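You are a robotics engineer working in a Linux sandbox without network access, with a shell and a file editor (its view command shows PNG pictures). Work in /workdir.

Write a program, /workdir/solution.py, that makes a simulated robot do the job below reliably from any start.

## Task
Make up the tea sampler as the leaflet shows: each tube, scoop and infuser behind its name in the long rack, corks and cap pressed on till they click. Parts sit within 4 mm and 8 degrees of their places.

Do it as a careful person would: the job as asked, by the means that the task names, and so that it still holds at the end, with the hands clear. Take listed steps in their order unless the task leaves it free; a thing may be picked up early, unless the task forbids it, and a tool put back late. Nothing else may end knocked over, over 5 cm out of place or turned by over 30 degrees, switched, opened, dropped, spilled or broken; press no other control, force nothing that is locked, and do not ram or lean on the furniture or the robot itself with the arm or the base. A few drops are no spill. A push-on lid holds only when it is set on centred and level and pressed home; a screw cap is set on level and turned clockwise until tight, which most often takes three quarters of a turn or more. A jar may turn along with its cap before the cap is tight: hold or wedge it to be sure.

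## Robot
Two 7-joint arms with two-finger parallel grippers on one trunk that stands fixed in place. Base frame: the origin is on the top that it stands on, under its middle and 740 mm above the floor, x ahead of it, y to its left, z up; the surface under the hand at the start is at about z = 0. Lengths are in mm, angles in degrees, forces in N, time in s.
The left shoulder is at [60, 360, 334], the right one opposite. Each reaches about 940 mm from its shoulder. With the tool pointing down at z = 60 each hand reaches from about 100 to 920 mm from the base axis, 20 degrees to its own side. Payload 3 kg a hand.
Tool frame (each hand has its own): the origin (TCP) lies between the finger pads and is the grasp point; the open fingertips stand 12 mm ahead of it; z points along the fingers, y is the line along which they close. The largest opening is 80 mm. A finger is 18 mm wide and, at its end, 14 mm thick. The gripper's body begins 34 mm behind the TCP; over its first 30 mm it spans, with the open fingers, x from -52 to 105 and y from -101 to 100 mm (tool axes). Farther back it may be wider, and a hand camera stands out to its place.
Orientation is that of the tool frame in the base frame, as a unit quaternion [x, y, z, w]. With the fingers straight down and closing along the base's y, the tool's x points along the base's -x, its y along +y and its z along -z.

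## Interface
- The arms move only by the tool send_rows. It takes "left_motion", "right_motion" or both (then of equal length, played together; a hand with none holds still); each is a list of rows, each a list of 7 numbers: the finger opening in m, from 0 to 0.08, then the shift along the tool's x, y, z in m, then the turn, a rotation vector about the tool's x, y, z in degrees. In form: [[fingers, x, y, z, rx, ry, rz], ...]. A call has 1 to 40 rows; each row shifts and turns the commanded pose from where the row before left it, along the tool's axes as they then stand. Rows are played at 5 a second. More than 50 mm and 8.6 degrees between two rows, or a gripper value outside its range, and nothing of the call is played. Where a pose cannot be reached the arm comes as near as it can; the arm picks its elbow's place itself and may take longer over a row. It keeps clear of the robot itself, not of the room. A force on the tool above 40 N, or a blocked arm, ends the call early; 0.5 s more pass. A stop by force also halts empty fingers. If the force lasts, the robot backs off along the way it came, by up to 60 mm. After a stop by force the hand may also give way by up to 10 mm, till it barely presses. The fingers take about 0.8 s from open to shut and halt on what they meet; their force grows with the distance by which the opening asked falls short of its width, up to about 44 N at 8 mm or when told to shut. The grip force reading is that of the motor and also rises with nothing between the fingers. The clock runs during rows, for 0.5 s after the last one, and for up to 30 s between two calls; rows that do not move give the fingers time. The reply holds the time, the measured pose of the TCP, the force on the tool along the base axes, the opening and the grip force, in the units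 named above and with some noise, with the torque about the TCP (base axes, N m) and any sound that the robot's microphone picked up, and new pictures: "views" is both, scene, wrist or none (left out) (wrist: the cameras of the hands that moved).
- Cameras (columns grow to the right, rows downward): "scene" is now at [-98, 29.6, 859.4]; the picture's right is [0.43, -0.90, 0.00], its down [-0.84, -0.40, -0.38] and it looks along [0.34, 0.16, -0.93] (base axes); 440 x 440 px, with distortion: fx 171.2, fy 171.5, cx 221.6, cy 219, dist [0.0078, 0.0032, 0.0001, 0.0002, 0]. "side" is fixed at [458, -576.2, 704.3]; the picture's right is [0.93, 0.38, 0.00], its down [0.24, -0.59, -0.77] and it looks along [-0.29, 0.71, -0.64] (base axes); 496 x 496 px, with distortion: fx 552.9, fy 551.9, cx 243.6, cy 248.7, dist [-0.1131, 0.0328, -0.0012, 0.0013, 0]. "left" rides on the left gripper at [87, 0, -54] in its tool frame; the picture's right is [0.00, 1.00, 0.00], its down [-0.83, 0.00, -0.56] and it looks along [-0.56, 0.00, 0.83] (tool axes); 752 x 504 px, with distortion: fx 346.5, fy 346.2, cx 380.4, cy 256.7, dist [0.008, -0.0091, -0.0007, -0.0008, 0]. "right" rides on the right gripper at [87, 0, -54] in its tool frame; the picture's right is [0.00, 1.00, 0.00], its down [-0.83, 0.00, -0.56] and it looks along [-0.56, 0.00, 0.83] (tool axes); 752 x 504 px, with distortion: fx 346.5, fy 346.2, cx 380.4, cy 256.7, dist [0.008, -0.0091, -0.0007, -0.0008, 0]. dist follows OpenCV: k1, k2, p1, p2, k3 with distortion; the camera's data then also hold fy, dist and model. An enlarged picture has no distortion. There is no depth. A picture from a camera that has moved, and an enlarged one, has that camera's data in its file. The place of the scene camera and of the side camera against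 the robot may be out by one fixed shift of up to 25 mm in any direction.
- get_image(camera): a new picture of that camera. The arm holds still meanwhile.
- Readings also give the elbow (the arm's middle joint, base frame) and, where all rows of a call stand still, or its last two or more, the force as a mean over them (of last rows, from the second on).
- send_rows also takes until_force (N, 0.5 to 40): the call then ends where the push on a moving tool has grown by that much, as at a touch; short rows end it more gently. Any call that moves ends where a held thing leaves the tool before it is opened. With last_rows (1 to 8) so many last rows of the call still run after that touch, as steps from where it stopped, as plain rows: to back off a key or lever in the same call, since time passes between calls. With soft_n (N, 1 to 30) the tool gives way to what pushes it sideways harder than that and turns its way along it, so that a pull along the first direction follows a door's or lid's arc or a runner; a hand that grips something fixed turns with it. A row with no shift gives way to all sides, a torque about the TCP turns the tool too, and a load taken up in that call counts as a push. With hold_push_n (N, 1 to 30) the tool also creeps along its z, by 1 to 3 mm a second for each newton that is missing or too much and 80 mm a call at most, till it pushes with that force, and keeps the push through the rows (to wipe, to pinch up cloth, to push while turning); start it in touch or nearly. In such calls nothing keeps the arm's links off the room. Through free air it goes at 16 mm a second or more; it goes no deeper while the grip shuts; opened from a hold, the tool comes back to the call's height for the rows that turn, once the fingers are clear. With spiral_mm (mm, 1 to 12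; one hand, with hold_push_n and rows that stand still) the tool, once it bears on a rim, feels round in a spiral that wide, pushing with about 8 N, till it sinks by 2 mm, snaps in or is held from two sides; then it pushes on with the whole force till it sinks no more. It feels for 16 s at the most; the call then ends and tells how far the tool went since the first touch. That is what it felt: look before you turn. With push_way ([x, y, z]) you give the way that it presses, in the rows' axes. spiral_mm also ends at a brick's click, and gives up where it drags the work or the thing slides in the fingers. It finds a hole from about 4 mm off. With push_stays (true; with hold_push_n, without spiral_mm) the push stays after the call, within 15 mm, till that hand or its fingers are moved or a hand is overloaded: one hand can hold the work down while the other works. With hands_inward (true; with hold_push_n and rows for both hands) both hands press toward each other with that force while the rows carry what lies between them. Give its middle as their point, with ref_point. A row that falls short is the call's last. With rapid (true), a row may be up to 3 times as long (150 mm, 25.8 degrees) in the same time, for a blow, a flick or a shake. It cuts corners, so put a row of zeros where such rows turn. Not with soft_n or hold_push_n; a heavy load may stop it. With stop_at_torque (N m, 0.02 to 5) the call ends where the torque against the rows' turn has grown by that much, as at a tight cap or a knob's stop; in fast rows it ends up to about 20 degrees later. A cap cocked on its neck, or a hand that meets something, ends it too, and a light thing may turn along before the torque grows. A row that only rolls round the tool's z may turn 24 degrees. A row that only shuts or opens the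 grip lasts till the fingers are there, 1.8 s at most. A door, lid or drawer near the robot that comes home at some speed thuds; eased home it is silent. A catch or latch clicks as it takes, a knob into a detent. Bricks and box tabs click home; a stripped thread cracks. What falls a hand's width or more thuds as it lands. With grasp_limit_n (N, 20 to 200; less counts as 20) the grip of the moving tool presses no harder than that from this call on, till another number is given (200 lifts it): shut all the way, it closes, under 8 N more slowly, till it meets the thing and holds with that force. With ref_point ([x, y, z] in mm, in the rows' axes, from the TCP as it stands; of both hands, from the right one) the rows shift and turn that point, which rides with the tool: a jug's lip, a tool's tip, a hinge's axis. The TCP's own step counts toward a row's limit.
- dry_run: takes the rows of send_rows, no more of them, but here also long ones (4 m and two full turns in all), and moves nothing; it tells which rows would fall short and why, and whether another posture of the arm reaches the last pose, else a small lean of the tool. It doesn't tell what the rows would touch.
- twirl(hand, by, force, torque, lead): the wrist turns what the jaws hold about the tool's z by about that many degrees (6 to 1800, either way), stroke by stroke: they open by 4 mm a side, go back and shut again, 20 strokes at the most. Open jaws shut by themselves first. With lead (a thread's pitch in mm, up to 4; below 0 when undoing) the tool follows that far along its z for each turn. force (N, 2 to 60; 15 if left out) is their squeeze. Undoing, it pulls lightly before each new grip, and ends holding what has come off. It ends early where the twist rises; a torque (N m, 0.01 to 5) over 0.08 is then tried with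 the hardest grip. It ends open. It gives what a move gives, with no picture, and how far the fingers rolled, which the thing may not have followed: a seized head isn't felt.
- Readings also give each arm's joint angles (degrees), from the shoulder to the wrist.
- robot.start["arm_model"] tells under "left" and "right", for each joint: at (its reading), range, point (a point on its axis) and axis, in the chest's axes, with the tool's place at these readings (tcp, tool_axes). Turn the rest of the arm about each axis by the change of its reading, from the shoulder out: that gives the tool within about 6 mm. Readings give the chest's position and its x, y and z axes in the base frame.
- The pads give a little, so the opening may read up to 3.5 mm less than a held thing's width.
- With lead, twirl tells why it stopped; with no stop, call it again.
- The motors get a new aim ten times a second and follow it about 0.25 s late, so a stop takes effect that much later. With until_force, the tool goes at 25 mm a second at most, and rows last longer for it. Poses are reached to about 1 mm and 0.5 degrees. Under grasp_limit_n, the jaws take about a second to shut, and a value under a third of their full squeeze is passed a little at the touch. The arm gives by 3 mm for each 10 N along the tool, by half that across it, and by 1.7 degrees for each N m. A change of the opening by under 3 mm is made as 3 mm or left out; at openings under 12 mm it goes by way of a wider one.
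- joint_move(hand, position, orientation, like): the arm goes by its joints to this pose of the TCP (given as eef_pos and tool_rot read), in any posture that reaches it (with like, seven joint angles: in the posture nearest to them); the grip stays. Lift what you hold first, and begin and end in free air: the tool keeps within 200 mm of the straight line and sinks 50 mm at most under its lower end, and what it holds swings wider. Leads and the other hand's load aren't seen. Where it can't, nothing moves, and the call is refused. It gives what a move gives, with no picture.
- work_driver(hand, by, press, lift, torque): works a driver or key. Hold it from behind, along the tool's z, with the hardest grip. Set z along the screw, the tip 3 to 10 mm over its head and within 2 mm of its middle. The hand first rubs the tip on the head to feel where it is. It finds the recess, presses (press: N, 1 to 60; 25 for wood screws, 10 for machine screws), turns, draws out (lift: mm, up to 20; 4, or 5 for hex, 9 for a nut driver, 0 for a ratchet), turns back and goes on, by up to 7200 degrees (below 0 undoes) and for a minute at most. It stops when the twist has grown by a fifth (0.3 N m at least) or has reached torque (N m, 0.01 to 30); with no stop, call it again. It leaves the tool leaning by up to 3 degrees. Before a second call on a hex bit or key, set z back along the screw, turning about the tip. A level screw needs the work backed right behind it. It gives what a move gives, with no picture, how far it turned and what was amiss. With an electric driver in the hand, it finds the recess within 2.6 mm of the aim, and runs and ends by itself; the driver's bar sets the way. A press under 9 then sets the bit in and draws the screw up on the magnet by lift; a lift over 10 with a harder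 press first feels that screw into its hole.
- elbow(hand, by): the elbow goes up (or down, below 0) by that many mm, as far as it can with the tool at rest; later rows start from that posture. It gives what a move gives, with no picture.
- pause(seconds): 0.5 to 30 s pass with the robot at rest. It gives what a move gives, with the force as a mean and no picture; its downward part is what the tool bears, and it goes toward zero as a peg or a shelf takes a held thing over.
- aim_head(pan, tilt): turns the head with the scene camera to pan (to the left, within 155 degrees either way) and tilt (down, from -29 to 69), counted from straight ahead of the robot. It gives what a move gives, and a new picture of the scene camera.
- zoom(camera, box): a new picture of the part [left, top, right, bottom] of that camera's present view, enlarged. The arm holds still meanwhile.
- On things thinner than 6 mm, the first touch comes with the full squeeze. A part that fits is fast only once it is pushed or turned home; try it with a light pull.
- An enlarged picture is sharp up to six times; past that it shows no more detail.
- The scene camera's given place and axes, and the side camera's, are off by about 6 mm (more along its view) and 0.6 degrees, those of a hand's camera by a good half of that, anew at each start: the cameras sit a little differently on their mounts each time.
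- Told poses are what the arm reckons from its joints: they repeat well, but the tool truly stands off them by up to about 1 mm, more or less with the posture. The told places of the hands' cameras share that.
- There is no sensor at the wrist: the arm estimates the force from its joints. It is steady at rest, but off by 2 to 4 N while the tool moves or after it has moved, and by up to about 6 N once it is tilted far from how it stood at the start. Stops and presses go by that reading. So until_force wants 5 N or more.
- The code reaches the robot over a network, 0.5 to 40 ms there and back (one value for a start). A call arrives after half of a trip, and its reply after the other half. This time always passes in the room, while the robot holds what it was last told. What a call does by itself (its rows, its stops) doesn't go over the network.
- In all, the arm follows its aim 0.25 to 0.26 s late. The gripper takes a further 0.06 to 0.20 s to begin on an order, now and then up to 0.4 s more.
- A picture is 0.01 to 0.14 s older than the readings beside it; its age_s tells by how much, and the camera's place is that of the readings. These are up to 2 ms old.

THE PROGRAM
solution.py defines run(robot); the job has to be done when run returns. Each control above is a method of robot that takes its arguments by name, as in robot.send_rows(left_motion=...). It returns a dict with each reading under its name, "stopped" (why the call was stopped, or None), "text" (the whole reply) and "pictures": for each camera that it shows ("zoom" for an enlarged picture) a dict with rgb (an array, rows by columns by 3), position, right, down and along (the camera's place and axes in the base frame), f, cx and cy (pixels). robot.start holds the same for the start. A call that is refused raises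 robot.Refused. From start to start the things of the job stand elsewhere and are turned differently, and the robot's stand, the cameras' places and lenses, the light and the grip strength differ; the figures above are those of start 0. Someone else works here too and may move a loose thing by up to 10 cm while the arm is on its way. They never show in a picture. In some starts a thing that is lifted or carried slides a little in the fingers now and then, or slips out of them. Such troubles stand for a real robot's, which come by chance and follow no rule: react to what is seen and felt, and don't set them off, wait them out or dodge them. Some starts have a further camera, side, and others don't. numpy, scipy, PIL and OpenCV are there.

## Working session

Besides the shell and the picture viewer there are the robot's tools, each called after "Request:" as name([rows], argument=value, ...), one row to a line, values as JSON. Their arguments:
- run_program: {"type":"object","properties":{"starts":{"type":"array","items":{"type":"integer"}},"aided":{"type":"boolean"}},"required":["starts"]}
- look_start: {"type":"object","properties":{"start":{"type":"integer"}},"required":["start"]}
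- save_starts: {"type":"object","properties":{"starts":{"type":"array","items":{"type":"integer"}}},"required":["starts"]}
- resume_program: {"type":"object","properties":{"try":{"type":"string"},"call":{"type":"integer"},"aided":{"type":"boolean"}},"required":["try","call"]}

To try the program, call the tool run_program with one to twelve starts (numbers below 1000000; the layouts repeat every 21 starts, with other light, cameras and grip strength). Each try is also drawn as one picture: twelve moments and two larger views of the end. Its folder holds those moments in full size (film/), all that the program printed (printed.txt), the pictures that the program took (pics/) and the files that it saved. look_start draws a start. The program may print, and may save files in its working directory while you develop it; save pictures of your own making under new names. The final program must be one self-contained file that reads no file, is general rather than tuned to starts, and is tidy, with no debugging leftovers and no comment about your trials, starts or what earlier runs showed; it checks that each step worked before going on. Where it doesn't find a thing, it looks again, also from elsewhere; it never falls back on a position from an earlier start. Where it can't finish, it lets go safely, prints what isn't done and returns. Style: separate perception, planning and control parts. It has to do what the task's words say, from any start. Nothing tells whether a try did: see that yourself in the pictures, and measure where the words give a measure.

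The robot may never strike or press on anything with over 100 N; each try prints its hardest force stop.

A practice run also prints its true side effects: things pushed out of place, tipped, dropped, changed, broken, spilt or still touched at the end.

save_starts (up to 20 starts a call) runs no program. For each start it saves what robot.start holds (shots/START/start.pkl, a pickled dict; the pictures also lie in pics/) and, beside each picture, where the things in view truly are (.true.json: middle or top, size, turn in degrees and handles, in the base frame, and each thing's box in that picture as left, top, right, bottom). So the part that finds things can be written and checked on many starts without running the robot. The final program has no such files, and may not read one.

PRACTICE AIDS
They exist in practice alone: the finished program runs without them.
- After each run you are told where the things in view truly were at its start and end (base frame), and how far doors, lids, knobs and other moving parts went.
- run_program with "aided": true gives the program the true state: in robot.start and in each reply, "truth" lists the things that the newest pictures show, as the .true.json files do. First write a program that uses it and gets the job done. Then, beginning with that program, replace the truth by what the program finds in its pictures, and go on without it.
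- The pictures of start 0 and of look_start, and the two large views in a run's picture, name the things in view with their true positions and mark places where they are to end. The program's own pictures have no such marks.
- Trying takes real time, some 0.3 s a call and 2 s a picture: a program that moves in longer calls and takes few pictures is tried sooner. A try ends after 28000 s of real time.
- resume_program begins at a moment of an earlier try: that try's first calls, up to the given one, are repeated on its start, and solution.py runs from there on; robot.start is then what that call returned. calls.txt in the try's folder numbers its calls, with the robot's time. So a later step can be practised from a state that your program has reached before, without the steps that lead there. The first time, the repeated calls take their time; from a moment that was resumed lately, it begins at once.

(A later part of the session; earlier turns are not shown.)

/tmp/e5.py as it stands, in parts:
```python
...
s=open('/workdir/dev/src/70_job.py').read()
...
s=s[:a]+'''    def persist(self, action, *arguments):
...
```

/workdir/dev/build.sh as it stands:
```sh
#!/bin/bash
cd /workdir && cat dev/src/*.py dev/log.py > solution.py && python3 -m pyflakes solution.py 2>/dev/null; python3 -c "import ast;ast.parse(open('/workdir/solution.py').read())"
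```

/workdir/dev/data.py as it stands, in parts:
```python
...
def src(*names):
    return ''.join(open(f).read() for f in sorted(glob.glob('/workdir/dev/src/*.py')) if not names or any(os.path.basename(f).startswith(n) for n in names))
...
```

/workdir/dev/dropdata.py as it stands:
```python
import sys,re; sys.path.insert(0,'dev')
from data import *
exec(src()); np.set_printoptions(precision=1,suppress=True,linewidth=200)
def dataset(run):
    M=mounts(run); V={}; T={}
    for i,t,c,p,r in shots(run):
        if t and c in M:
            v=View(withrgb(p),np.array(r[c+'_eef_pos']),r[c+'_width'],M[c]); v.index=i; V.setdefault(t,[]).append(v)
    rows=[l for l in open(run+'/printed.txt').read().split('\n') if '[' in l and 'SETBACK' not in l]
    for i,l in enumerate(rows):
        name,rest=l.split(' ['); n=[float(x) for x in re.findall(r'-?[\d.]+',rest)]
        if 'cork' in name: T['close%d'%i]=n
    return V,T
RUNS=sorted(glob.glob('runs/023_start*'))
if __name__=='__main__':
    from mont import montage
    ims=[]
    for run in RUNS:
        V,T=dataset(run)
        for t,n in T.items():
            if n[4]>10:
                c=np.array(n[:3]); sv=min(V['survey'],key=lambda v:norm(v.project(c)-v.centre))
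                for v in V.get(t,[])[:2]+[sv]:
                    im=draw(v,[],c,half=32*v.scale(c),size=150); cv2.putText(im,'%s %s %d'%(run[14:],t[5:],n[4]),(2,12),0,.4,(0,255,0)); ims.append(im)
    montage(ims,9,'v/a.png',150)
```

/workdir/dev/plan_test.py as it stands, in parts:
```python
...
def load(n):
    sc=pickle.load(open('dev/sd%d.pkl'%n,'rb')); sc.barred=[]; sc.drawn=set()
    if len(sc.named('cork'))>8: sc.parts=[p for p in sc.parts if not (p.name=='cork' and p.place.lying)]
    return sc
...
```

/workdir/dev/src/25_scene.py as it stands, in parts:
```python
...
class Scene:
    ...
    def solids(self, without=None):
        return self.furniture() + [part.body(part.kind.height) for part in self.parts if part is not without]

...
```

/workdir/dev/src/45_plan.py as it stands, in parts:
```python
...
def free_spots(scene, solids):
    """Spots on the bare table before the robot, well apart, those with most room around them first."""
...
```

View /tmp/g.png

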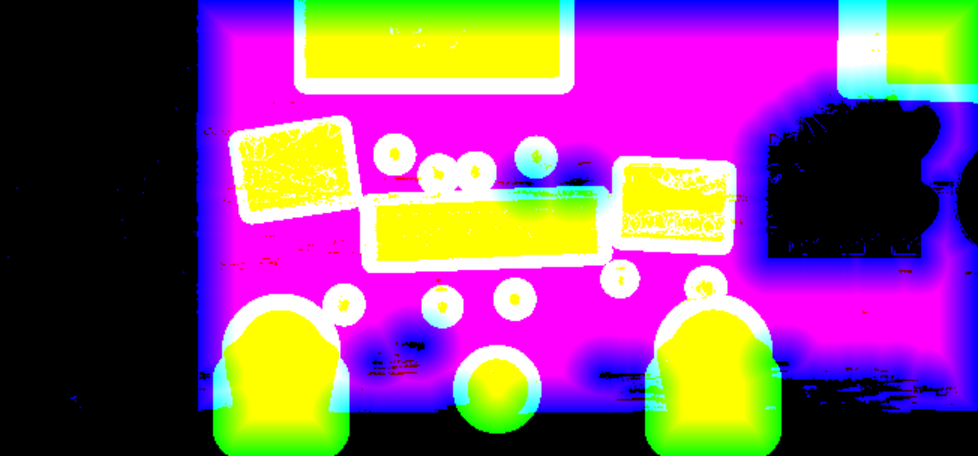

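```bash
cd /workdir && cat dev/an49.py; cat dev/data.py
```

```text
import sys,time; sys.path.insert(0,'dev')
from dropdata import *
N=[]
import dropdata; dropdata.note=lambda *a: N.append(a)
def show(tag,sc,T):
    st=[p for p in sc.parts if p.kind.plug]; acc=[a[4]+a[5] for a in N if a[5]>max(1.08-a[4],.55)]; rej=[a[4]+a[5] for a in N if a[5]<=max(1.08-a[4],.55)]
    err=[]
    for n in T:
        p=min(st,key=lambda p:norm(p.middle[:2]-n[:2])); e=norm(p.middle[:2]-n[:2])
        err.append('%.0f%s'%(e,'' if abs(p.place.tilt-n[4])<30 else '!'))
    print(tag,len(st),'tilts',[p.place.tilt for p in st if p.place.tilt],'acc',np.round(sorted(acc)[:2],2).tolist(),'rej',np.round(sorted(rej)[-2:],2).tolist(),len(rej),'err',*err,'t',round(time.time()-t0),flush=True); N.clear()
if sys.argv[1]=='drop':
    D=pickle.load(open('dev/drop_sc.pkl','rb'))
    for run in RUNS:
        V,T=dataset(run); sc=D[run]
        for vs in (V["survey"],V["survey2"]):
            t0=time.time(); read_stoppers(vs,sc); show(run[9:],sc,[np.array(n) for n in T.values() if n[2]>0])
else:
    for n in range(21,42):
        V,T,pose=survey(globals(),n); old=pickle.load(open('dev/sc%d.pkl'%n,'rb')); t0=time.time()
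        sc=Scene(); sc.rack=old.rack; sc.ground=Ground(V); sc.leaflets=find_leaflets(sc.ground); read_stands(V,sc); t0=time.time(); read_stoppers(V,sc)
        show(n,sc,[np.r_[e['centre'],0,e.get('tilt',0)] for e in T if 'cork' in e['name']]); pickle.dump(sc,open('dev/sd%d.pkl'%n,'wb'))
import pickle, glob, os, json, cv2, numpy as np
def shots(run):
    """yield (index, tag, camera, picture dict, last readings)"""
    log=pickle.load(open(run+'/log.pkl','rb'))
    files=sorted(glob.glob(run+'/pics/*.png')); byn={}
    metas=[(f,json.load(open(f[:-4]+'.json'))) for f in files]
    last=None; k=0; out=[]
    for i,(n,a,r,t) in enumerate(log):
        if 'left_eef_pos' in r: last=r
        for cam,p in r['pics'].items():
            for j,(f,m) in enumerate(metas):
                if f.endswith('_'+cam+'.png') and np.allclose(m['position'],p['position']) and m.get('age_s')==p.get('age_s') and m['f']==p['f'] and m['cx']==p['cx']:
                    metas.pop(j); pic=dict(p); pic['file']=f
                    out.append((i,t,a.get('camera',cam),pic,last)); break
    return out
def withrgb(p):
    p=dict(p); p['rgb']=cv2.imread(p['file'])[:,:,::-1].copy(); return p
def truth(run):
    log=pickle.load(open(run+'/log.pkl','rb')); return log[0][2].get('truth')
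def src(*names):
    return ''.join(open(f).read() for f in sorted(glob.glob('/workdir/dev/src/*.py')) if not names or any(os.path.basename(f).startswith(n) for n in names))
def views(G,run,hand,tags=None,mount=np.zeros(6)):
    out=[]
    for i,t,c,p,r in shots(run):
        if c==hand and (tags is None or t in tags):
            v=G['View'](withrgb(p),np.array(r[c+'_eef_pos']),r[c+'_width'],mount); v.index=i; v.tag=t; v.file=p['file']; v.r=r; out.append(v)
    return out
def draw(view,outlines,centre=None,half=60,size=400,gain=1.0):
    uv=[view.project(o.points if hasattr(o,'points') else o) for o in outlines]
    c=np.concatenate(uv).mean(0) if centre is None else view.project(centre)
    s=size/(2*half); M=np.array([[s,0,size/2-s*c[0]],[0,s,size/2-s*c[1]]])
    im=cv2.warpAffine(np.clip(view.rgb*gain,0,255).astype(np.uint8)[:,:,::-1].copy(),M,(size,size),flags=cv2.INTER_CUBIC)
    for k,U in enumerate(uv):
        for u in U: cv2.circle(im,tuple(np.round(((u-c)*s+size/2)*4).astype(int).tolist()),5,[(0,255,0),(255,0,255),(255,255,0)][k%3],-1,cv2.LINE_AA,2)
    return im
def survey(G,n,tags=('survey',)):
    M=pickle.load(open('/workdir/dev/m13.pkl','rb'))[n]; run='/workdir/runs/%s_start%d'%('013' if n<33 else '014',n)
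    return [v for h in ('left','right') for v in views(G,run,h,tags,M[h])],truth(run),M['pose']
def mounts(run):
    import re
    t=open(run+'/notes.txt').read(); m=re.findall(r'calibrated \[([^\]]*)\]',t); return {h:np.array(x.replace(',',' ').split(),float)[:6] for h,x in zip(('right','left'),m)}
def view_at(G,run,*calls):
    M=mounts(run); out={}
    for i,t,c,p,r in shots(run):
        if i in calls and c in M:
            v=G['View'](withrgb(p),np.array(r[c+'_eef_pos']),r[c+'_width'],M[c]); v.index=i; v.r=r; v.hand=c; out[i]=v
    return [out[i] for i in calls]
```

```bash
cd /workdir && cat > /tmp/a.py <<'EOF'
import sys,time,glob; sys.path.insert(0,'dev')
from data import *
exec(src())
class U(pickle.Unpickler):
    def find_class(s,m,n): return super().find_class('__main__' if m=='dropdata' else m,n)
for n in range(21,42):
    sc=U(open('dev/sd%d.pkl'%n,'rb')).load(); sc.barred=[]; sc.drawn=set(); pickle.dump(sc,open('dev/sd%d.pkl'%n,'wb'))
    print(n%21,[tuple(s[:2].astype(int).tolist()) for s in free_spots(sc,sc.solids())[:3]],end='; ')
EOF
export OMP_NUM_THREADS=1; python /tmp/a.py; (timeout 550 python dev/plan_test.py 27 > /tmp/p27.txt 2>&1 & timeout 550 python dev/plan_test.py 33 > /tmp/p33.txt 2>&1; wait; echo; tail -n 5 /tmp/p27.txt;  tail -n 5 /tmp/p33.txt)
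```

```text
0 [(440, -120), (300, 10), (370, 150)]; 1 [(380, 40), (180, -260), (470, 250)]; 2 [(470, -150), (440, 60), (210, 10)]; 3 [(470, -60), (180, -10), (370, 250)]; 4 [(470, -170), (180, -190), (180, 0)]; 5 [(420, -30), (180, -180), (240, -180)]; 6 [(470, -200), (450, 0), (180, 30)]; 7 [(470, 190), (410, 10), (430, -170)]; 8 [(400, -40), (420, 250), (180, 0)]; 9 [(470, -180), (440, 30), (440, 140)]; 10 [(180, -30), (380, 10), (430, -210)]; 11 [(380, 190), (470, -80), (180, -30)]; 12 [(410, 50), (180, -260), (440, -130)]; 13 [(470, -140), (180, -260), (180, -30)]; 14 [(180, 160), (180, -40), (400, 30)]; 15 [(470, -190), (220, -20), (420, 20)]; 16 [(470, -70), (420, 210), (180, -90)]; 17 [(400, 100), (430, -70), (390, -170)]; 18 [(470, -80), (410, 100), (180, -70)]; 19 [(420, 120), (470, 180), (450, -40)]; 20 [(420, 40), (380, 180), (180, -240)]; 
6 140 kR30(8, -3)> DRAG(('left', 0) 1.00) kR-55(8, 3)(0.26)>
12 197 kL-55(8, 3)> scL>
```

```bash
cd /workdir && sh dev/build.sh && python -c "import ast;ast.parse(open('solution.py').read())"
```

```text
(no output)
```

Request:
run_program(starts=[111,96,118,120,124,125,108,115,116,64,68,71], aided=true)

```text
start 111: the program ran to its end; ended at 1121 s after 615 calls; force stops 0; side effects: none; picture: runs/025_start111/film.png
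truly, at the start (base frame, mm): sampler rack middle [266.0, 19.0, 21.0], turned -88.0 degrees; mint tube middle [272.0, -291.0, 56.0], turned -118.0 degrees; rose tube middle [341.0, 274.0, 56.0], turned -69.0 degrees; chamomile tube middle [337.0, -352.0, 56.0], turned -94.0 degrees; lavender tube middle [323.0, 389.0, 56.0], turned -95.0 degrees; marigold tube middle [269.0, -349.0, 56.0], turned -70.0 degrees; cornflower tube middle [390.0, 399.0, 56.0], turned -71.0 degrees; rosehip tube middle [332.0, 331.0, 56.0], turned -84.0 degrees; cinnamon tube middle [275.0, -233.0, 56.0], turned -109.0 degrees; tea scoop middle [399.0, 342.0, 60.0], turned -81.0 degrees; stick infuser middle [340.0, -294.0, 56.0], turned -93.0 degrees; cork stopper middle [357.0, 97.0, 14.0], turned 129.0 degrees; cork stopper middle [150.0, -29.0, 14.0], turned -69.0 degrees; cork stopper middle [141.0, 256.0, 14.0], turned -40.0 degrees; cork stopper middle [138.0, 92.0, 14.0], turned -117.0 degrees; cork stopper middle [386.0, -65.0, 14.0], turned -17.0 degrees
truly, at the end (base frame, mm): sampler rack middle [266.0, 19.0, 21.0], turned -88.0 degrees; mint tube middle [261.0, 145.0, 62.0], turned 139.0 degrees; rose tube middle [263.0, 109.0, 62.0], turned -67.0 degrees; chamomile tube middle [264.0, 73.0, 62.0], turned -53.0 degrees; lavender tube middle [266.0, 37.0, 62.0], turned -63.0 degrees; marigold tube middle [266.0, 2.0, 62.0], turned -128.0 degrees; cornflower tube middle [268.0, -34.0, 62.0], turned -138.0 degrees; rosehip tube middle [269.0, -71.0, 62.0], turned -137.0 degrees; cinnamon tube middle [271.0, -106.0, 62.0], turned -98.0 degrees; tea scoop middle [399.0, 342.0, 60.0], turned -81.0 degrees; stick infuser middle [375.0, -297.0, 56.0], turned -93.0 degrees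; cork stopper middle [264.0, 73.0, 114.0], turned 101.0 degrees; cork stopper middle [266.0, 2.0, 114.0], turned -71.0 degrees; cork stopper middle [269.0, -71.0, 114.0], turned -48.0 degrees; cork stopper middle [263.0, 109.0, 114.0], turned -129.0 degrees; cork stopper middle [268.0, -34.0, 114.0], turned -27.0 degrees
SETBACK cork cinnamon 778 out of reach
SETBACK cork cinnamon 802 out of reach
SETBACK cork cinnamon 802 no cork found that can be brought to its place
SETBACK cork cinnamon 884 out of reach
SETBACK cork cinnamon 884 no cork found that can be brought to its place
SETBACK cork cinnamon 975 out of reach
SETBACK cork cinnamon 975 no cork found that can be brought to its place
SETBACK cork cinnamon 1032 no cork found that can be brought to its place
SETBACK cork cinnamon 1087 no cork found that can be brought to its place
Stopped: no cork found that can be brought to its place
Not done: cork to the cinnamon hole; scoop to the scoop hole; infuser to the infuser hole; cap to the infuser hole

start 96: the program ran to its end; ended at 1141 s after 746 calls; force stops 0; side effects: none; picture: runs/025_start96/film.png
truly, at the start (base frame, mm): sampler rack middle [267.0, 104.0, 21.0], turned -89.0 degrees; mint tube middle [287.0, -219.0, 56.0], turned -102.0 degrees; rose tube middle [300.0, 423.0, 56.0], turned -105.0 degrees; chamomile tube middle [366.0, -260.0, 56.0], turned -78.0 degrees; lavender tube middle [352.0, 527.0, 56.0], turned -131.0 degrees; marigold tube middle [300.0, -276.0, 56.0], turned -54.0 degrees; cornflower tube middle [413.0, 496.0, 56.0], turned -107.0 degrees; rosehip tube middle [326.0, 475.0, 56.0], turned -120.0 degrees; cinnamon tube middle [274.0, -162.0, 56.0], turned -93.0 degrees; tea scoop middle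 [387.0, 444.0, 60.0], turned -117.0 degrees; stick infuser middle [353.0, -204.0, 56.0], turned -77.0 degrees; cork stopper middle [168.0, 398.0, 14.0], turned -70.0 degrees; cork stopper middle [358.0, 141.0, 14.0], turned -2.0 degrees; cork stopper middle [114.0, 23.0, 14.0], turned -39.0 degrees; cork stopper middle [88.0, 84.0, 14.0], turned 109.0 degrees; cork stopper middle [403.0, -46.0, 14.0], turned -100.0 degrees
truly, at the end (base frame, mm): sampler rack middle [267.0, 104.0, 21.0], turned -89.0 degrees; mint tube middle [263.0, 230.0, 62.0], turned -161.0 degrees; rose tube middle [264.0, 194.0, 62.0], turned -74.0 degrees; chamomile tube middle [265.0, 158.0, 62.0], turned 14.0 degrees; lavender tube middle [266.0, 122.0, 62.0], turned 141.0 degrees; marigold tube middle [267.0, 85.0, 62.0], turned 16.0 degrees; cornflower tube middle [269.0, 50.0, 62.0], turned -112.0 degrees; rosehip tube middle [269.0, 14.0, 62.0], turned 137.0 degrees; cinnamon tube middle [269.0, -23.0, 62.0], turned -97.0 degrees; tea scoop middle [263.0, 266.0, 66.0], turned -88.0 degrees; stick infuser middle [270.0, -60.0, 62.0], turned -58.0 degrees; cork stopper middle [269.0, -23.0, 114.0], turned -84.0 degrees; cork stopper middle [265.0, 158.0, 114.0], turned -37.0 degrees; cork stopper middle [267.0, 85.0, 114.0], turned -161.0 degrees; cork stopper middle [266.0, 122.0, 114.0], turned 49.0 degrees; cork stopper middle [269.0, 50.0, 114.0], turned -99.0 degrees
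SETBACK cornflower cornflower 288 stopped in row 4 (left hand): the held thing left 
SETBACK cork mint 448 out of reach
SETBACK cork mint 558 stopped in row 4 (right hand): the held thing left
The tea sampler is made up.

start 118: the program ran to its end; ended at 2686 s after 1672 calls; force stops 0; side effects: none; picture: runs/025_start118/film.png
truly, at the start (base frame, mm): sampler rack middle [276.0, 120.0, 21.0], turned -81.0 degrees; mint tube middle [296.0, -209.0, 56.0], turned -103.0 degrees; rose tube middle [306.0, 404.0, 56.0], turned -62.0 degrees; chamomile tube middle [374.0, -251.0, 56.0], turned -79.0 degrees; lavender tube middle [274.0, 516.0, 56.0], turned -88.0 degrees; marigold tube middle [308.0, -265.0, 56.0], turned -55.0 degrees; cornflower tube middle [340.0, 534.0, 56.0], turned -64.0 degrees; rosehip tube middle [290.0, 460.0, 56.0], turned -77.0 degrees; cinnamon tube middle [283.0, -152.0, 56.0], turned -94.0 degrees; tea scoop middle [355.0, 478.0, 60.0], turned -74.0 degrees; stick infuser middle [362.0, -194.0, 56.0], turned -78.0 degrees; cork stopper middle [172.0, 454.0, 14.0], turned 39.0 degrees; cork stopper middle [121.0, 41.0, 14.0], turned -143.0 degrees; cork stopper middle [454.0, 55.0, 14.0], turned -105.0 degrees; cork stopper middle [454.0, 309.0, 14.0], turned -45.0 degrees; cork stopper middle [97.0, 225.0, 14.0], turned -69.0 degrees
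truly, at the end (base frame, mm): sampler rack middle [276.0, 120.0, 21.0], turned -81.0 degrees; mint tube middle [255.0, 245.0, 62.0], turned -170.0 degrees; rose tube middle [262.0, 209.0, 62.0], turned -53.0 degrees; chamomile tube middle [268.0, 173.0, 62.0], turned 35.0 degrees; lavender tube middle [273.0, 137.0, 62.0], turned 173.0 degrees; marigold tube middle [279.0, 102.0, 62.0], turned 20.0 degrees; cornflower tube middle [284.0, 67.0, 62.0], turned -85.0 degrees; rosehip tube middle [290.0, 30.0, 62.0], turned -161.0 degrees; cinnamon tube middle [296.0, -5.0, 62.0], turned -69.0 degrees; tea scoop middle [355.0, 478.0, 60.0], turned -74.0 degrees; stick infuser middle [362.0, -194.0, 56.0], turned -78.0 degrees; cork stopper middle [469.0, -149.0, 14.0], turned 50.0 degrees; cork stopper middle [268.0, 173.0, 114.0], turned -147.0 degrees; cork stopper middle [273.0, 137.0, 114.0], turned -52.0 degrees; cork stopper middle [279.0, 103.0, 115.0], turned -114.0 degrees; cork stopper middle [255.0, 245.0, 114.0], turned -54.0 degrees
SETBACK marigold marigold 255 stopped in row 4 (left hand): the held thing left 
SETBACK cork mint 516 stopped in row 4 (right hand): the held thing left
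SETBACK cork rose 627 stopped in row 5 (left hand): the held thing left 
SETBACK cork marigold 943 the cork is not where it was put
SETBACK cork marigold 1275 the part doesn't go in
SETBACK cork marigold 1621 the part doesn't go in
SETBACK cork marigold 1969 the part doesn't go in
SETBACK cork marigold 2315 the part doesn't go in
SETBACK cork marigold 2669 the part doesn't go in
Stopped: the part doesn't go in
Not done: cork to the marigold hole; cork to the cornflower hole; cork to the rosehip hole; cork to the cinnamon hole; scoop to the scoop hole; infuser to the infuser hole; cap to the infuser hole

start 120: the program ran to its end; ended at 863 s after 599 calls; force stops 0; side effects: none; picture: runs/025_start120/film.png
truly, at the start (base frame, mm): sampler rack middle [288.0, 229.0, 21.0], turned -94.0 degrees; mint tube middle [304.0, -90.0, 56.0], turned -139.0 degrees; rose tube middle [341.0, 490.0, 56.0], turned -71.0 degrees; chamomile tube middle [343.0, -170.0, 56.0], turned -115.0 degrees; lavender tube middle [327.0, 605.0, 56.0], turned -97.0 degrees; marigold tube middle [281.0, -143.0, 56.0], turned -91.0 degrees; cornflower tube middle [395.0, 613.0, 56.0], turned -73.0 degrees; rosehip tube middle [334.0, 548.0, 56.0], turned -86.0 degrees; cinnamon tube middle [328.0, -37.0, 56.0], turned -130.0 degrees; tea scoop middle [402.0, 556.0, 60.0], turned -83.0 degrees; stick infuser middle [367.0, -117.0, 56.0], turned -114.0 degrees; cork stopper middle [431.0, 224.0, 14.0], turned 121.0 degrees; cork stopper middle [119.0, 185.0, 14.0], turned 107.0 degrees; cork stopper middle [386.0, 93.0, 14.0], turned 27.0 degrees; cork stopper middle [402.0, 292.0, 14.0], turned -91.0 degrees; cork stopper middle [150.0, 101.0, 14.0], turned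 127.0 degrees
truly, at the end (base frame, mm): sampler rack middle [288.0, 229.0, 21.0], turned -94.0 degrees; mint tube middle [297.0, 354.0, 62.0], turned -68.0 degrees; rose tube middle [293.0, 318.0, 62.0], turned -104.0 degrees; chamomile tube middle [292.0, 282.0, 62.0], turned -29.0 degrees; lavender tube middle [288.0, 247.0, 62.0], turned -161.0 degrees; marigold tube middle [287.0, 210.0, 62.0], turned -20.0 degrees; cornflower tube middle [283.0, 175.0, 62.0], turned -167.0 degrees; rosehip tube middle [281.0, 138.0, 62.0], turned -30.0 degrees; cinnamon tube middle [280.0, 103.0, 62.0], turned -119.0 degrees; tea scoop middle [299.0, 391.0, 66.0], turned -93.0 degrees; stick infuser middle [276.0, 66.0, 62.0], turned -79.0 degrees; cork stopper middle [288.0, 247.0, 114.0], turned 139.0 degrees; cork stopper middle [297.0, 354.0, 114.0], turned 103.0 degrees; cork stopper middle [287.0, 210.0, 114.0], turned 88.0 degrees; cork stopper middle [283.0, 175.0, 114.0], turned 42.0 degrees; cork stopper middle [292.0, 282.0, 114.0], turned -134.0 degrees
The tea sampler is made up.

start 124: the program ran to its end; ended at 902 s after 647 calls; force stops 0; side effects: none; picture: runs/025_start124/film.png
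truly, at the start (base frame, mm): sampler rack middle [261.0, -32.0, 21.0], turned 82.0 degrees; mint tube middle [298.0, -391.0, 56.0], turned -96.0 degrees; rose tube middle [298.0, 250.0, 56.0], turned -91.0 degrees; chamomile tube middle [381.0, -423.0, 56.0], turned -72.0 degrees; lavender tube middle [325.0, 363.0, 56.0], turned -117.0 degrees; marigold tube middle [317.0, -445.0, 56.0], turned -48.0 degrees; cornflower tube middle [392.0, 347.0, 56.0], turned -93.0 degrees; rosehip tube middle [312.0, 306.0, 56.0], turned -106.0 degrees; cinnamon tube middle [278.0, -336.0, 56.0], turned -87.0 degrees; tea scoop middle [378.0, 290.0, 60.0], turned -103.0 degrees; stick infuser middle [362.0, -368.0, 56.0], turned -71.0 degrees; cork stopper middle [207.0, 356.0, 14.0], turned -25.0 degrees; cork stopper middle [45.0, 80.0, 14.0], turned 113.0 degrees; cork stopper middle [209.0, 262.0, 14.0], turned -9.0 degrees; cork stopper middle [396.0, 13.0, 14.0], turned 101.0 degrees; cork stopper middle [448.0, -222.0, 14.0], turned -24.0 degrees
truly, at the end (base frame, mm): sampler rack middle [261.0, -32.0, 21.0], turned 82.0 degrees; mint tube middle [243.0, -157.0, 62.0], turned -88.0 degrees; rose tube middle [248.0, -122.0, 62.0], turned 21.0 degrees; chamomile tube middle [253.0, -85.0, 62.0], turned 5.0 degrees; lavender tube middle [258.0, -50.0, 62.0], turned -95.0 degrees; marigold tube middle [263.0, -15.0, 62.0], turned -131.0 degrees; cornflower tube middle [268.0, 21.0, 62.0], turned -145.0 degrees; rosehip tube middle [272.0, 56.0, 62.0], turned -99.0 degrees; cinnamon tube middle [278.0, 92.0, 62.0], turned -25.0 degrees; tea scoop middle [238.0, -193.0, 66.0], turned 84.0 degrees; stick infuser middle [283.0, 129.0, 62.0], turned 8.0 degrees; cork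 stopper middle [278.0, 92.0, 114.0], turned 59.0 degrees; cork stopper middle [263.0, -15.0, 114.0], turned 123.0 degrees; cork stopper middle [272.0, 56.0, 114.0], turned 73.0 degrees; cork stopper middle [258.0, -50.0, 114.0], turned 64.0 degrees; cork stopper middle [243.0, -157.0, 114.0], turned -45.0 degrees
The tea sampler is made up.

start 125: the program ran to its end; ended at 972 s after 647 calls; force stops 0; side effects: none; picture: runs/025_start125/film.png
truly, at the start (base frame, mm): sampler rack middle [260.0, 28.0, 21.0], turned -91.0 degrees; mint tube middle [318.0, -323.0, 56.0], turned -86.0 degrees; rose tube middle [387.0, 284.0, 56.0], turned -71.0 degrees; chamomile tube middle [405.0, -341.0, 56.0], turned -62.0 degrees; lavender tube middle [373.0, 399.0, 56.0], turned -97.0 degrees; marigold tube middle [346.0, -374.0, 56.0], turned -38.0 degrees; cornflower tube middle [441.0, 407.0, 56.0], turned -73.0 degrees; rosehip tube middle [380.0, 342.0, 56.0], turned -86.0 degrees; cinnamon tube middle [290.0, -272.0, 56.0], turned -77.0 degrees; tea scoop middle [448.0, 350.0, 60.0], turned -83.0 degrees; stick infuser middle [377.0, -290.0, 56.0], turned -61.0 degrees; cork stopper middle [461.0, 140.0, 14.0], turned -55.0 degrees; cork stopper middle [93.0, -22.0, 14.0], turned 85.0 degrees; cork stopper middle [144.0, -15.0, 14.0], turned 113.0 degrees; cork stopper middle [431.0, -115.0, 14.0], turned -4.0 degrees; cork stopper middle [104.0, -110.0, 14.0], turned 173.0 degrees
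truly, at the end (base frame, mm): sampler rack middle [260.0, 28.0, 21.0], turned -91.0 degrees; mint tube middle [263.0, 155.0, 62.0], turned 152.0 degrees; rose tube middle [262.0, 119.0, 62.0], turned -72.0 degrees; chamomile tube middle [261.0, 82.0, 62.0], turned -33.0 degrees; lavender tube middle [260.0, 46.0, 62.0], turned -158.0 degrees; marigold tube middle [261.0, 11.0, 62.0], turned -120.0 degrees; cornflower tube middle [259.0, -25.0, 62.0], turned -158.0 degrees; rosehip tube middle [259.0, -61.0, 62.0], turned -116.0 degrees; cinnamon tube middle [258.0, -98.0, 62.0], turned -54.0 degrees; tea scoop middle [264.0, 191.0, 66.0], turned -89.0 degrees; stick infuser middle [257.0, -135.0, 62.0], turned -135.0 degrees; cork stopper middle [263.0, 155.0, 114.0], turned -31.0 degrees; cork stopper middle [260.0, 46.0, 114.0], turned -5.0 degrees; cork stopper middle [261.0, 82.0, 114.0], turned 139.0 degrees; cork stopper middle [259.0, -25.0, 114.0], turned 29.0 degrees; cork stopper middle [259.0, -61.0, 114.0], turned -179.0 degrees
The tea sampler is made up.

start 108: the program ran to its end; ended at 972 s after 646 calls; force stops 0; side effects: none; picture: runs/025_start108/film.png
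truly, at the start (base frame, mm): sampler rack middle [260.0, 320.0, 21.0], turned -90.0 degrees; mint tube middle [280.0, -14.0, 56.0], turned -115.0 degrees; rose tube middle [164.0, 587.0, 56.0], turned -68.0 degrees; chamomile tube middle [348.0, -72.0, 56.0], turned -91.0 degrees; lavender tube middle [143.0, 701.0, 56.0], turned -94.0 degrees; marigold tube middle [280.0, -72.0, 56.0], turned -67.0 degrees; cornflower tube middle [210.0, 713.0, 56.0], turned -70.0 degrees; rosehip tube middle [154.0, 644.0, 56.0], turned -83.0 degrees; cinnamon tube middle [280.0, 44.0, 56.0], turned -106.0 degrees; tea scoop middle [221.0, 656.0, 60.0], turned -80.0 degrees; stick infuser middle [348.0, -14.0, 56.0], turned -90.0 degrees; cork stopper middle [529.0, 556.0, 14.0], turned 165.0 degrees; cork stopper middle [380.0, 111.0, 14.0], turned 141.0 degrees; cork stopper middle [421.0, 190.0, 14.0], turned 129.0 degrees; cork stopper middle [417.0, 521.0, 14.0], turned 150.0 degrees; cork stopper middle [88.0, 79.0, 14.0], turned 91.0 degrees
truly, at the end (base frame, mm): sampler rack middle [260.0, 320.0, 21.0], turned -90.0 degrees; mint tube middle [260.0, 447.0, 62.0], turned 173.0 degrees; rose tube middle [261.0, 411.0, 62.0], turned -26.0 degrees; chamomile tube middle [260.0, 374.0, 62.0], turned -151.0 degrees; lavender tube middle [261.0, 338.0, 62.0], turned 74.0 degrees; marigold tube middle [260.0, 301.0, 62.0], turned 50.0 degrees; cornflower tube middle [261.0, 266.0, 62.0], turned -166.0 degrees; rosehip tube middle [261.0, 230.0, 62.0], turned -178.0 degrees; cinnamon tube middle [259.0, 194.0, 62.0], turned -91.0 degrees; tea scoop middle [261.0, 483.0, 66.0], turned -90.0 degrees; stick infuser middle [260.0, 156.0, 62.0], turned -61.0 degrees; cork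 stopper middle [260.0, 447.0, 114.0], turned 67.0 degrees; cork stopper middle [261.0, 266.0, 114.0], turned 161.0 degrees; cork stopper middle [261.0, 338.0, 114.0], turned -165.0 degrees; cork stopper middle [261.0, 411.0, 114.0], turned 150.0 degrees; cork stopper middle [261.0, 230.0, 114.0], turned -7.0 degrees
The tea sampler is made up.

start 115: the program ran to its end; ended at 916 s after 656 calls; force stops 0; side effects: none; picture: runs/025_start115/film.png
truly, at the start (base frame, mm): sampler rack middle [288.0, -20.0, 21.0], turned -79.0 degrees; mint tube middle [314.0, -372.0, 56.0], turned -117.0 degrees; rose tube middle [252.0, 242.0, 56.0], turned -77.0 degrees; chamomile tube middle [380.0, -433.0, 56.0], turned -93.0 degrees; lavender tube middle [249.0, 357.0, 56.0], turned -103.0 degrees; marigold tube middle [312.0, -430.0, 56.0], turned -69.0 degrees; cornflower tube middle [317.0, 359.0, 56.0], turned -79.0 degrees; rosehip tube middle [251.0, 300.0, 56.0], turned -92.0 degrees; cinnamon tube middle [317.0, -314.0, 56.0], turned -108.0 degrees; tea scoop middle [319.0, 301.0, 60.0], turned -89.0 degrees; stick infuser middle [382.0, -375.0, 56.0], turned -92.0 degrees; cork stopper middle [143.0, 236.0, 14.0], turned 83.0 degrees; cork stopper middle [126.0, 181.0, 14.0], turned 156.0 degrees; cork stopper middle [99.0, -54.0, 14.0], turned -99.0 degrees; cork stopper middle [489.0, -274.0, 14.0], turned 23.0 degrees; cork stopper middle [107.0, -122.0, 14.0], turned -12.0 degrees
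truly, at the end (base frame, mm): sampler rack middle [288.0, -20.0, 21.0], turned -79.0 degrees; mint tube middle [265.0, 104.0, 62.0], turned -32.0 degrees; rose tube middle [271.0, 69.0, 62.0], turned -96.0 degrees; chamomile tube middle [278.0, 34.0, 62.0], turned 37.0 degrees; lavender tube middle [285.0, -1.0, 62.0], turned -153.0 degrees; marigold tube middle [292.0, -38.0, 62.0], turned 133.0 degrees; cornflower tube middle [298.0, -72.0, 62.0], turned -83.0 degrees; rosehip tube middle [304.0, -109.0, 62.0], turned -116.0 degrees; cinnamon tube middle [311.0, -144.0, 62.0], turned -134.0 degrees; tea scoop middle [259.0, 140.0, 66.0], turned -78.0 degrees; stick infuser middle [318.0, -179.0, 62.0], turned -71.0 degrees; cork stopper middle [265.0, 104.0, 114.0], turned 99.0 degrees; cork stopper middle [271.0, 69.0, 114.0], turned 151.0 degrees; cork stopper middle [278.0, 34.0, 114.0], turned -155.0 degrees; cork stopper middle [311.0, -144.0, 114.0], turned 4.0 degrees; cork stopper middle [292.0, -38.0, 114.0], turned 22.0 degrees
SETBACK rosehip rosehip 350 stopped in row 4 (right hand): the held thing left
The tea sampler is made up.

start 116: the program ran to its end; ended at 1180 s after 759 calls; force stops 0; side effects: none; picture: runs/025_start116/film.png
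truly, at the start (base frame, mm): sampler rack middle [246.0, 319.0, 21.0], turned -93.0 degrees; mint tube middle [294.0, 7.0, 56.0], turned -116.0 degrees; rose tube middle [241.0, 610.0, 56.0], turned -80.0 degrees; chamomile tube middle [361.0, -52.0, 56.0], turned -92.0 degrees; lavender tube middle [245.0, 726.0, 56.0], turned -106.0 degrees; marigold tube middle [293.0, -51.0, 56.0], turned -68.0 degrees; cornflower tube middle [313.0, 724.0, 56.0], turned -82.0 degrees; rosehip tube middle [243.0, 668.0, 56.0], turned -95.0 degrees; cinnamon tube middle [295.0, 65.0, 56.0], turned -107.0 degrees; tea scoop middle [311.0, 666.0, 60.0], turned -92.0 degrees; stick infuser middle [362.0, 6.0, 56.0], turned -91.0 degrees; cork stopper middle [356.0, 532.0, 14.0], turned 32.0 degrees; cork stopper middle [361.0, 300.0, 14.0], turned -22.0 degrees; cork stopper middle [433.0, 401.0, 14.0], turned 69.0 degrees; cork stopper middle [492.0, 10.0, 14.0], turned 178.0 degrees; cork stopper middle [444.0, 491.0, 14.0], turned -50.0 degrees
truly, at the end (base frame, mm): sampler rack middle [246.0, 319.0, 21.0], turned -93.0 degrees; mint tube middle [252.0, 445.0, 62.0], turned 151.0 degrees; rose tube middle [251.0, 409.0, 62.0], turned -7.0 degrees; chamomile tube middle [249.0, 373.0, 62.0], turned -148.0 degrees; lavender tube middle [247.0, 337.0, 62.0], turned 160.0 degrees; marigold tube middle [245.0, 301.0, 62.0], turned -56.0 degrees; cornflower tube middle [243.0, 265.0, 62.0], turned -150.0 degrees; rosehip tube middle [242.0, 230.0, 62.0], turned -175.0 degrees; cinnamon tube middle [239.0, 194.0, 62.0], turned -80.0 degrees; tea scoop middle [255.0, 482.0, 66.0], turned -93.0 degrees; stick infuser middle [237.0, 156.0, 62.0], turned -62.0 degrees; cork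 stopper middle [252.0, 445.0, 114.0], turned -13.0 degrees; cork stopper middle [247.0, 337.0, 114.0], turned -26.0 degrees; cork stopper middle [249.0, 373.0, 114.0], turned 143.0 degrees; cork stopper middle [242.0, 230.0, 114.0], turned -124.0 degrees; cork stopper middle [251.0, 409.0, 114.0], turned -143.0 degrees
SETBACK lavender lavender 329 the place for the lavender is not where it was
SETBACK lavender lavender 458 stopped in row 4 (right hand): the held thing left
The tea sampler is made up.

start 64: the program ran to its end; ended at 865 s after 641 calls; force stops 0; side effects: none; picture: runs/025_start64/film.png
truly, at the start (base frame, mm): sampler rack middle [266.0, 0.0, 21.0], turned -90.0 degrees; mint tube middle [314.0, -340.0, 56.0], turned -103.0 degrees; rose tube middle [309.0, 265.0, 56.0], turned -89.0 degrees; chamomile tube middle [392.0, -382.0, 56.0], turned -79.0 degrees; lavender tube middle [330.0, 379.0, 56.0], turned -115.0 degrees; marigold tube middle [326.0, -397.0, 56.0], turned -55.0 degrees; cornflower tube middle [397.0, 367.0, 56.0], turned -91.0 degrees; rosehip tube middle [320.0, 322.0, 56.0], turned -104.0 degrees; cinnamon tube middle [302.0, -283.0, 56.0], turned -94.0 degrees; tea scoop middle [387.0, 310.0, 60.0], turned -101.0 degrees; stick infuser middle [380.0, -326.0, 56.0], turned -78.0 degrees; cork stopper middle [227.0, 302.0, 14.0], turned -173.0 degrees; cork stopper middle [467.0, 384.0, 14.0], turned 87.0 degrees; cork stopper middle [394.0, 151.0, 14.0], turned -130.0 degrees; cork stopper middle [80.0, 136.0, 14.0], turned 129.0 degrees; cork stopper middle [146.0, 147.0, 14.0], turned 110.0 degrees
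truly, at the end (base frame, mm): sampler rack middle [267.0, 0.0, 21.0], turned -90.0 degrees; mint tube middle [268.0, 126.0, 62.0], turned -28.0 degrees; rose tube middle [267.0, 90.0, 62.0], turned -98.0 degrees; chamomile tube middle [266.0, 55.0, 62.0], turned -10.0 degrees; lavender tube middle [268.0, 19.0, 62.0], turned -79.0 degrees; marigold tube middle [266.0, -18.0, 62.0], turned 169.0 degrees; cornflower tube middle [266.0, -53.0, 62.0], turned -145.0 degrees; rosehip tube middle [265.0, -90.0, 62.0], turned -149.0 degrees; cinnamon tube middle [266.0, -126.0, 62.0], turned -124.0 degrees; tea scoop middle [268.0, 163.0, 66.0], turned -89.0 degrees; stick infuser middle [265.0, -162.0, 62.0], turned -115.0 degrees; cork stopper middle [267.0, 90.0, 114.0], turned 171.0 degrees; cork stopper middle [268.0, 126.0, 115.0], turned 108.0 degrees; cork stopper middle [266.0, 55.0, 114.0], turned -122.0 degrees; cork stopper middle [266.0, -18.0, 114.0], turned 104.0 degrees; cork stopper middle [268.0, 19.0, 114.0], turned 78.0 degrees
The tea sampler is made up.

start 68: the program ran to its end; ended at 971 s after 670 calls; force stops 0; side effects: none; picture: runs/025_start68/film.png
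truly, at the start (base frame, mm): sampler rack middle [247.0, 76.0, 21.0], turned -87.0 degrees; mint tube middle [337.0, -226.0, 56.0], turned -111.0 degrees; rose tube middle [267.0, 363.0, 56.0], turned -89.0 degrees; chamomile tube middle [409.0, -279.0, 56.0], turned -87.0 degrees; lavender tube middle [289.0, 477.0, 56.0], turned -115.0 degrees; marigold tube middle [341.0, -284.0, 56.0], turned -63.0 degrees; cornflower tube middle [356.0, 464.0, 56.0], turned -91.0 degrees; rosehip tube middle [278.0, 420.0, 56.0], turned -104.0 degrees; cinnamon tube middle [333.0, -168.0, 56.0], turned -102.0 degrees; tea scoop middle [345.0, 407.0, 60.0], turned -101.0 degrees; stick infuser middle [405.0, -221.0, 56.0], turned -86.0 degrees; cork stopper middle [422.0, 312.0, 14.0], turned -169.0 degrees; cork stopper middle [353.0, 160.0, 14.0], turned -166.0 degrees; cork stopper middle [348.0, 52.0, 14.0], turned 9.0 degrees; cork stopper middle [91.0, 73.0, 14.0], turned -40.0 degrees; cork stopper middle [425.0, 186.0, 14.0], turned 115.0 degrees
truly, at the end (base frame, mm): sampler rack middle [247.0, 76.0, 21.0], turned -87.0 degrees; mint tube middle [240.0, 203.0, 62.0], turned -153.0 degrees; rose tube middle [242.0, 166.0, 62.0], turned -85.0 degrees; chamomile tube middle [245.0, 130.0, 62.0], turned 6.0 degrees; lavender tube middle [246.0, 94.0, 62.0], turned 158.0 degrees; marigold tube middle [247.0, 59.0, 62.0], turned -6.0 degrees; cornflower tube middle [250.0, 22.0, 62.0], turned -148.0 degrees; rosehip tube middle [251.0, -13.0, 62.0], turned -100.0 degrees; cinnamon tube middle [253.0, -49.0, 62.0], turned -105.0 degrees; tea scoop middle [238.0, 239.0, 66.0], turned -88.0 degrees; stick infuser middle [255.0, -86.0, 62.0], turned -79.0 degrees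; cork stopper middle [240.0, 203.0, 114.0], turned -152.0 degrees; cork stopper middle [246.0, 94.0, 114.0], turned -159.0 degrees; cork stopper middle [250.0, 22.0, 114.0], turned 48.0 degrees; cork stopper middle [247.0, 59.0, 114.0], turned -104.0 degrees; cork stopper middle [245.0, 130.0, 114.0], turned 112.0 degrees
The tea sampler is made up.

start 71: the program ran to its end; ended at 963 s after 660 calls; force stops 0; side effects: none; picture: runs/025_start71/film.png
truly, at the start (base frame, mm): sampler rack middle [259.0, 20.0, 21.0], turned 88.0 degrees; mint tube middle [256.0, -312.0, 56.0], turned -116.0 degrees; rose tube middle [264.0, 320.0, 56.0], turned -77.0 degrees; chamomile tube middle [323.0, -371.0, 56.0], turned -92.0 degrees; lavender tube middle [261.0, 436.0, 56.0], turned -103.0 degrees; marigold tube middle [255.0, -370.0, 56.0], turned -68.0 degrees; cornflower tube middle [329.0, 438.0, 56.0], turned -79.0 degrees; rosehip tube middle [263.0, 378.0, 56.0], turned -92.0 degrees; cinnamon tube middle [257.0, -254.0, 56.0], turned -107.0 degrees; tea scoop middle [331.0, 380.0, 60.0], turned -89.0 degrees; stick infuser middle [324.0, -313.0, 56.0], turned -91.0 degrees; cork stopper middle [404.0, 152.0, 14.0], turned 34.0 degrees; cork stopper middle [208.0, 256.0, 14.0], turned -107.0 degrees; cork stopper middle [133.0, -106.0, 14.0], turned -91.0 degrees; cork stopper middle [369.0, 61.0, 14.0], turned 162.0 degrees; cork stopper middle [162.0, 55.0, 14.0], turned 18.0 degrees
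truly, at the end (base frame, mm): sampler rack middle [259.0, 20.0, 21.0], turned 88.0 degrees; mint tube middle [255.0, -106.0, 62.0], turned -88.0 degrees; rose tube middle [256.0, -70.0, 62.0], turned -73.0 degrees; chamomile tube middle [257.0, -34.0, 62.0], turned -64.0 degrees; lavender tube middle [259.0, 2.0, 62.0], turned 27.0 degrees; marigold tube middle [260.0, 39.0, 62.0], turned -175.0 degrees; cornflower tube middle [261.0, 75.0, 62.0], turned -81.0 degrees; rosehip tube middle [263.0, 111.0, 62.0], turned 11.0 degrees; cinnamon tube middle [264.0, 146.0, 62.0], turned 117.0 degrees; tea scoop middle [253.0, -142.0, 66.0], turned 89.0 degrees; stick infuser middle [265.0, 183.0, 62.0], turned -13.0 degrees; cork stopper middle [263.0, 111.0, 114.0], turned 31.0 degrees; cork stopper middle [264.0, 146.0, 114.0], turned -47.0 degrees; cork stopper middle [257.0, -34.0, 114.0], turned -81.0 degrees; cork stopper middle [261.0, 75.0, 114.0], turned -147.0 degrees; cork stopper middle [260.0, 39.0, 114.0], turned 70.0 degrees
The tea sampler is made up.
```

```bash
cd /workdir; grep -n -A45 "DRAG" runs/025_start111/notes.txt | cut -c1-260 | head -70
```

```text
234:515 DRAG infuser ('left', 0, False, (0, 0)) -75.0 1.0
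235-515 route left 1
236-517 see infuser [ 0.2  0.3 -0.1] 1.0
237-520 see infuser [-0.1 -0.4 -0.6] 1.0
238-524 grip 18.3 [0.1 0.3 0.1] [-1.62  2.43  1.04] 27.3
239-525 drag [37.3 -2.5  0.2] [-2.9  0.2 -0.4]
240-529 see infuser [-0.5 -0.5 -0.5] 1.0
241-530 CARRY cork [ 170. -347.    0.] to None ('right', -55, False, (8, 3)) -9.0 -90.0 0.16 1.0 1.0
242-530 route left 2
243-532 route right 2
244-535 see cork [ 0.2 -0.3  0.1] 0.96
245-536 SHORT ["right hand would fall short: row 4, 5, 6, 7, 8, 9, 10, 11 (row 4: the arm would meet the robot's body; short by 9.0 mm and 0.0 degrees; no clear posture reaches the last pose from here; it does with t"]
246-536 SETBACK ('cork', 'cinnamon') out of reach
247-536 CARRY cork [ 170. -347.    0.] to None ('right', -55, False, (4, 9)) 3.0 -60.0 0.11 1.0 1.0
248-536 route right 1
249-538 see cork [ 0.1 -0.3  0.1] 0.92
250-539 SHORT ["right hand would fall short: row 4, 5, 6, 7, 8, 9, 10 (row 4: the arm would meet the robot's body; short by 6.0 mm and 0.0 degrees; no clear posture reaches the last pose from here; it does with the t"]
251-539 SETBACK ('cork', 'cinnamon') out of reach
252-539 SETBACK ('cork', 'cinnamon') no cork found that can be brought to its place
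253-539 route right 2
254-541 route left 2
255-544 route left 1
256-546 route left 1
257-548 route left 2
258-550 route right 1
259-552 route right 1
260-554 route right 1
261-556 stopper cap [ 184. -206.] 0 0.69 0.98
262-556 stopper cork [ 169. -350.] 0 0.66 0.95
263-556 again 19 [([184.0, -204.0, 13.0], 0), ([170.0, -347.0, 14.0], 0)]
264-556 CARRY cork [ 170. -347.    0.] to cinnamon ('right', -60, False, (0, 0)) 0.0 105.0 0.01 1.0 0.0
265-556 route right 1
266-558 see cork [ 0.3 -0.2  0.1] 0.94
267-559 SHORT ["right hand would fall short: row 2, 3, 4, 5, 6, 7, 8, 9, 10 (row 2: the arm would meet the robot's body; short by 4.0 mm and 0.0 degrees; no clear posture reaches the last pose from here)"]
268-559 SETBACK ('cork', 'cinnamon') out of reach
269-559 SETBACK ('cork', 'cinnamon') no cork found that can be brought to its place
270-559 route right 2
271-561 route left 2
272-564 route left 1
273-566 route left 1
274-568 route left 2
275-570 route right 1
276-572 route right 1
277-574 route right 1
278-576 stopper cap [ 184. -206.] 0 0.7 0.95
279-576 stopper cork [ 169. -350.] 0 0.66 0.89
```

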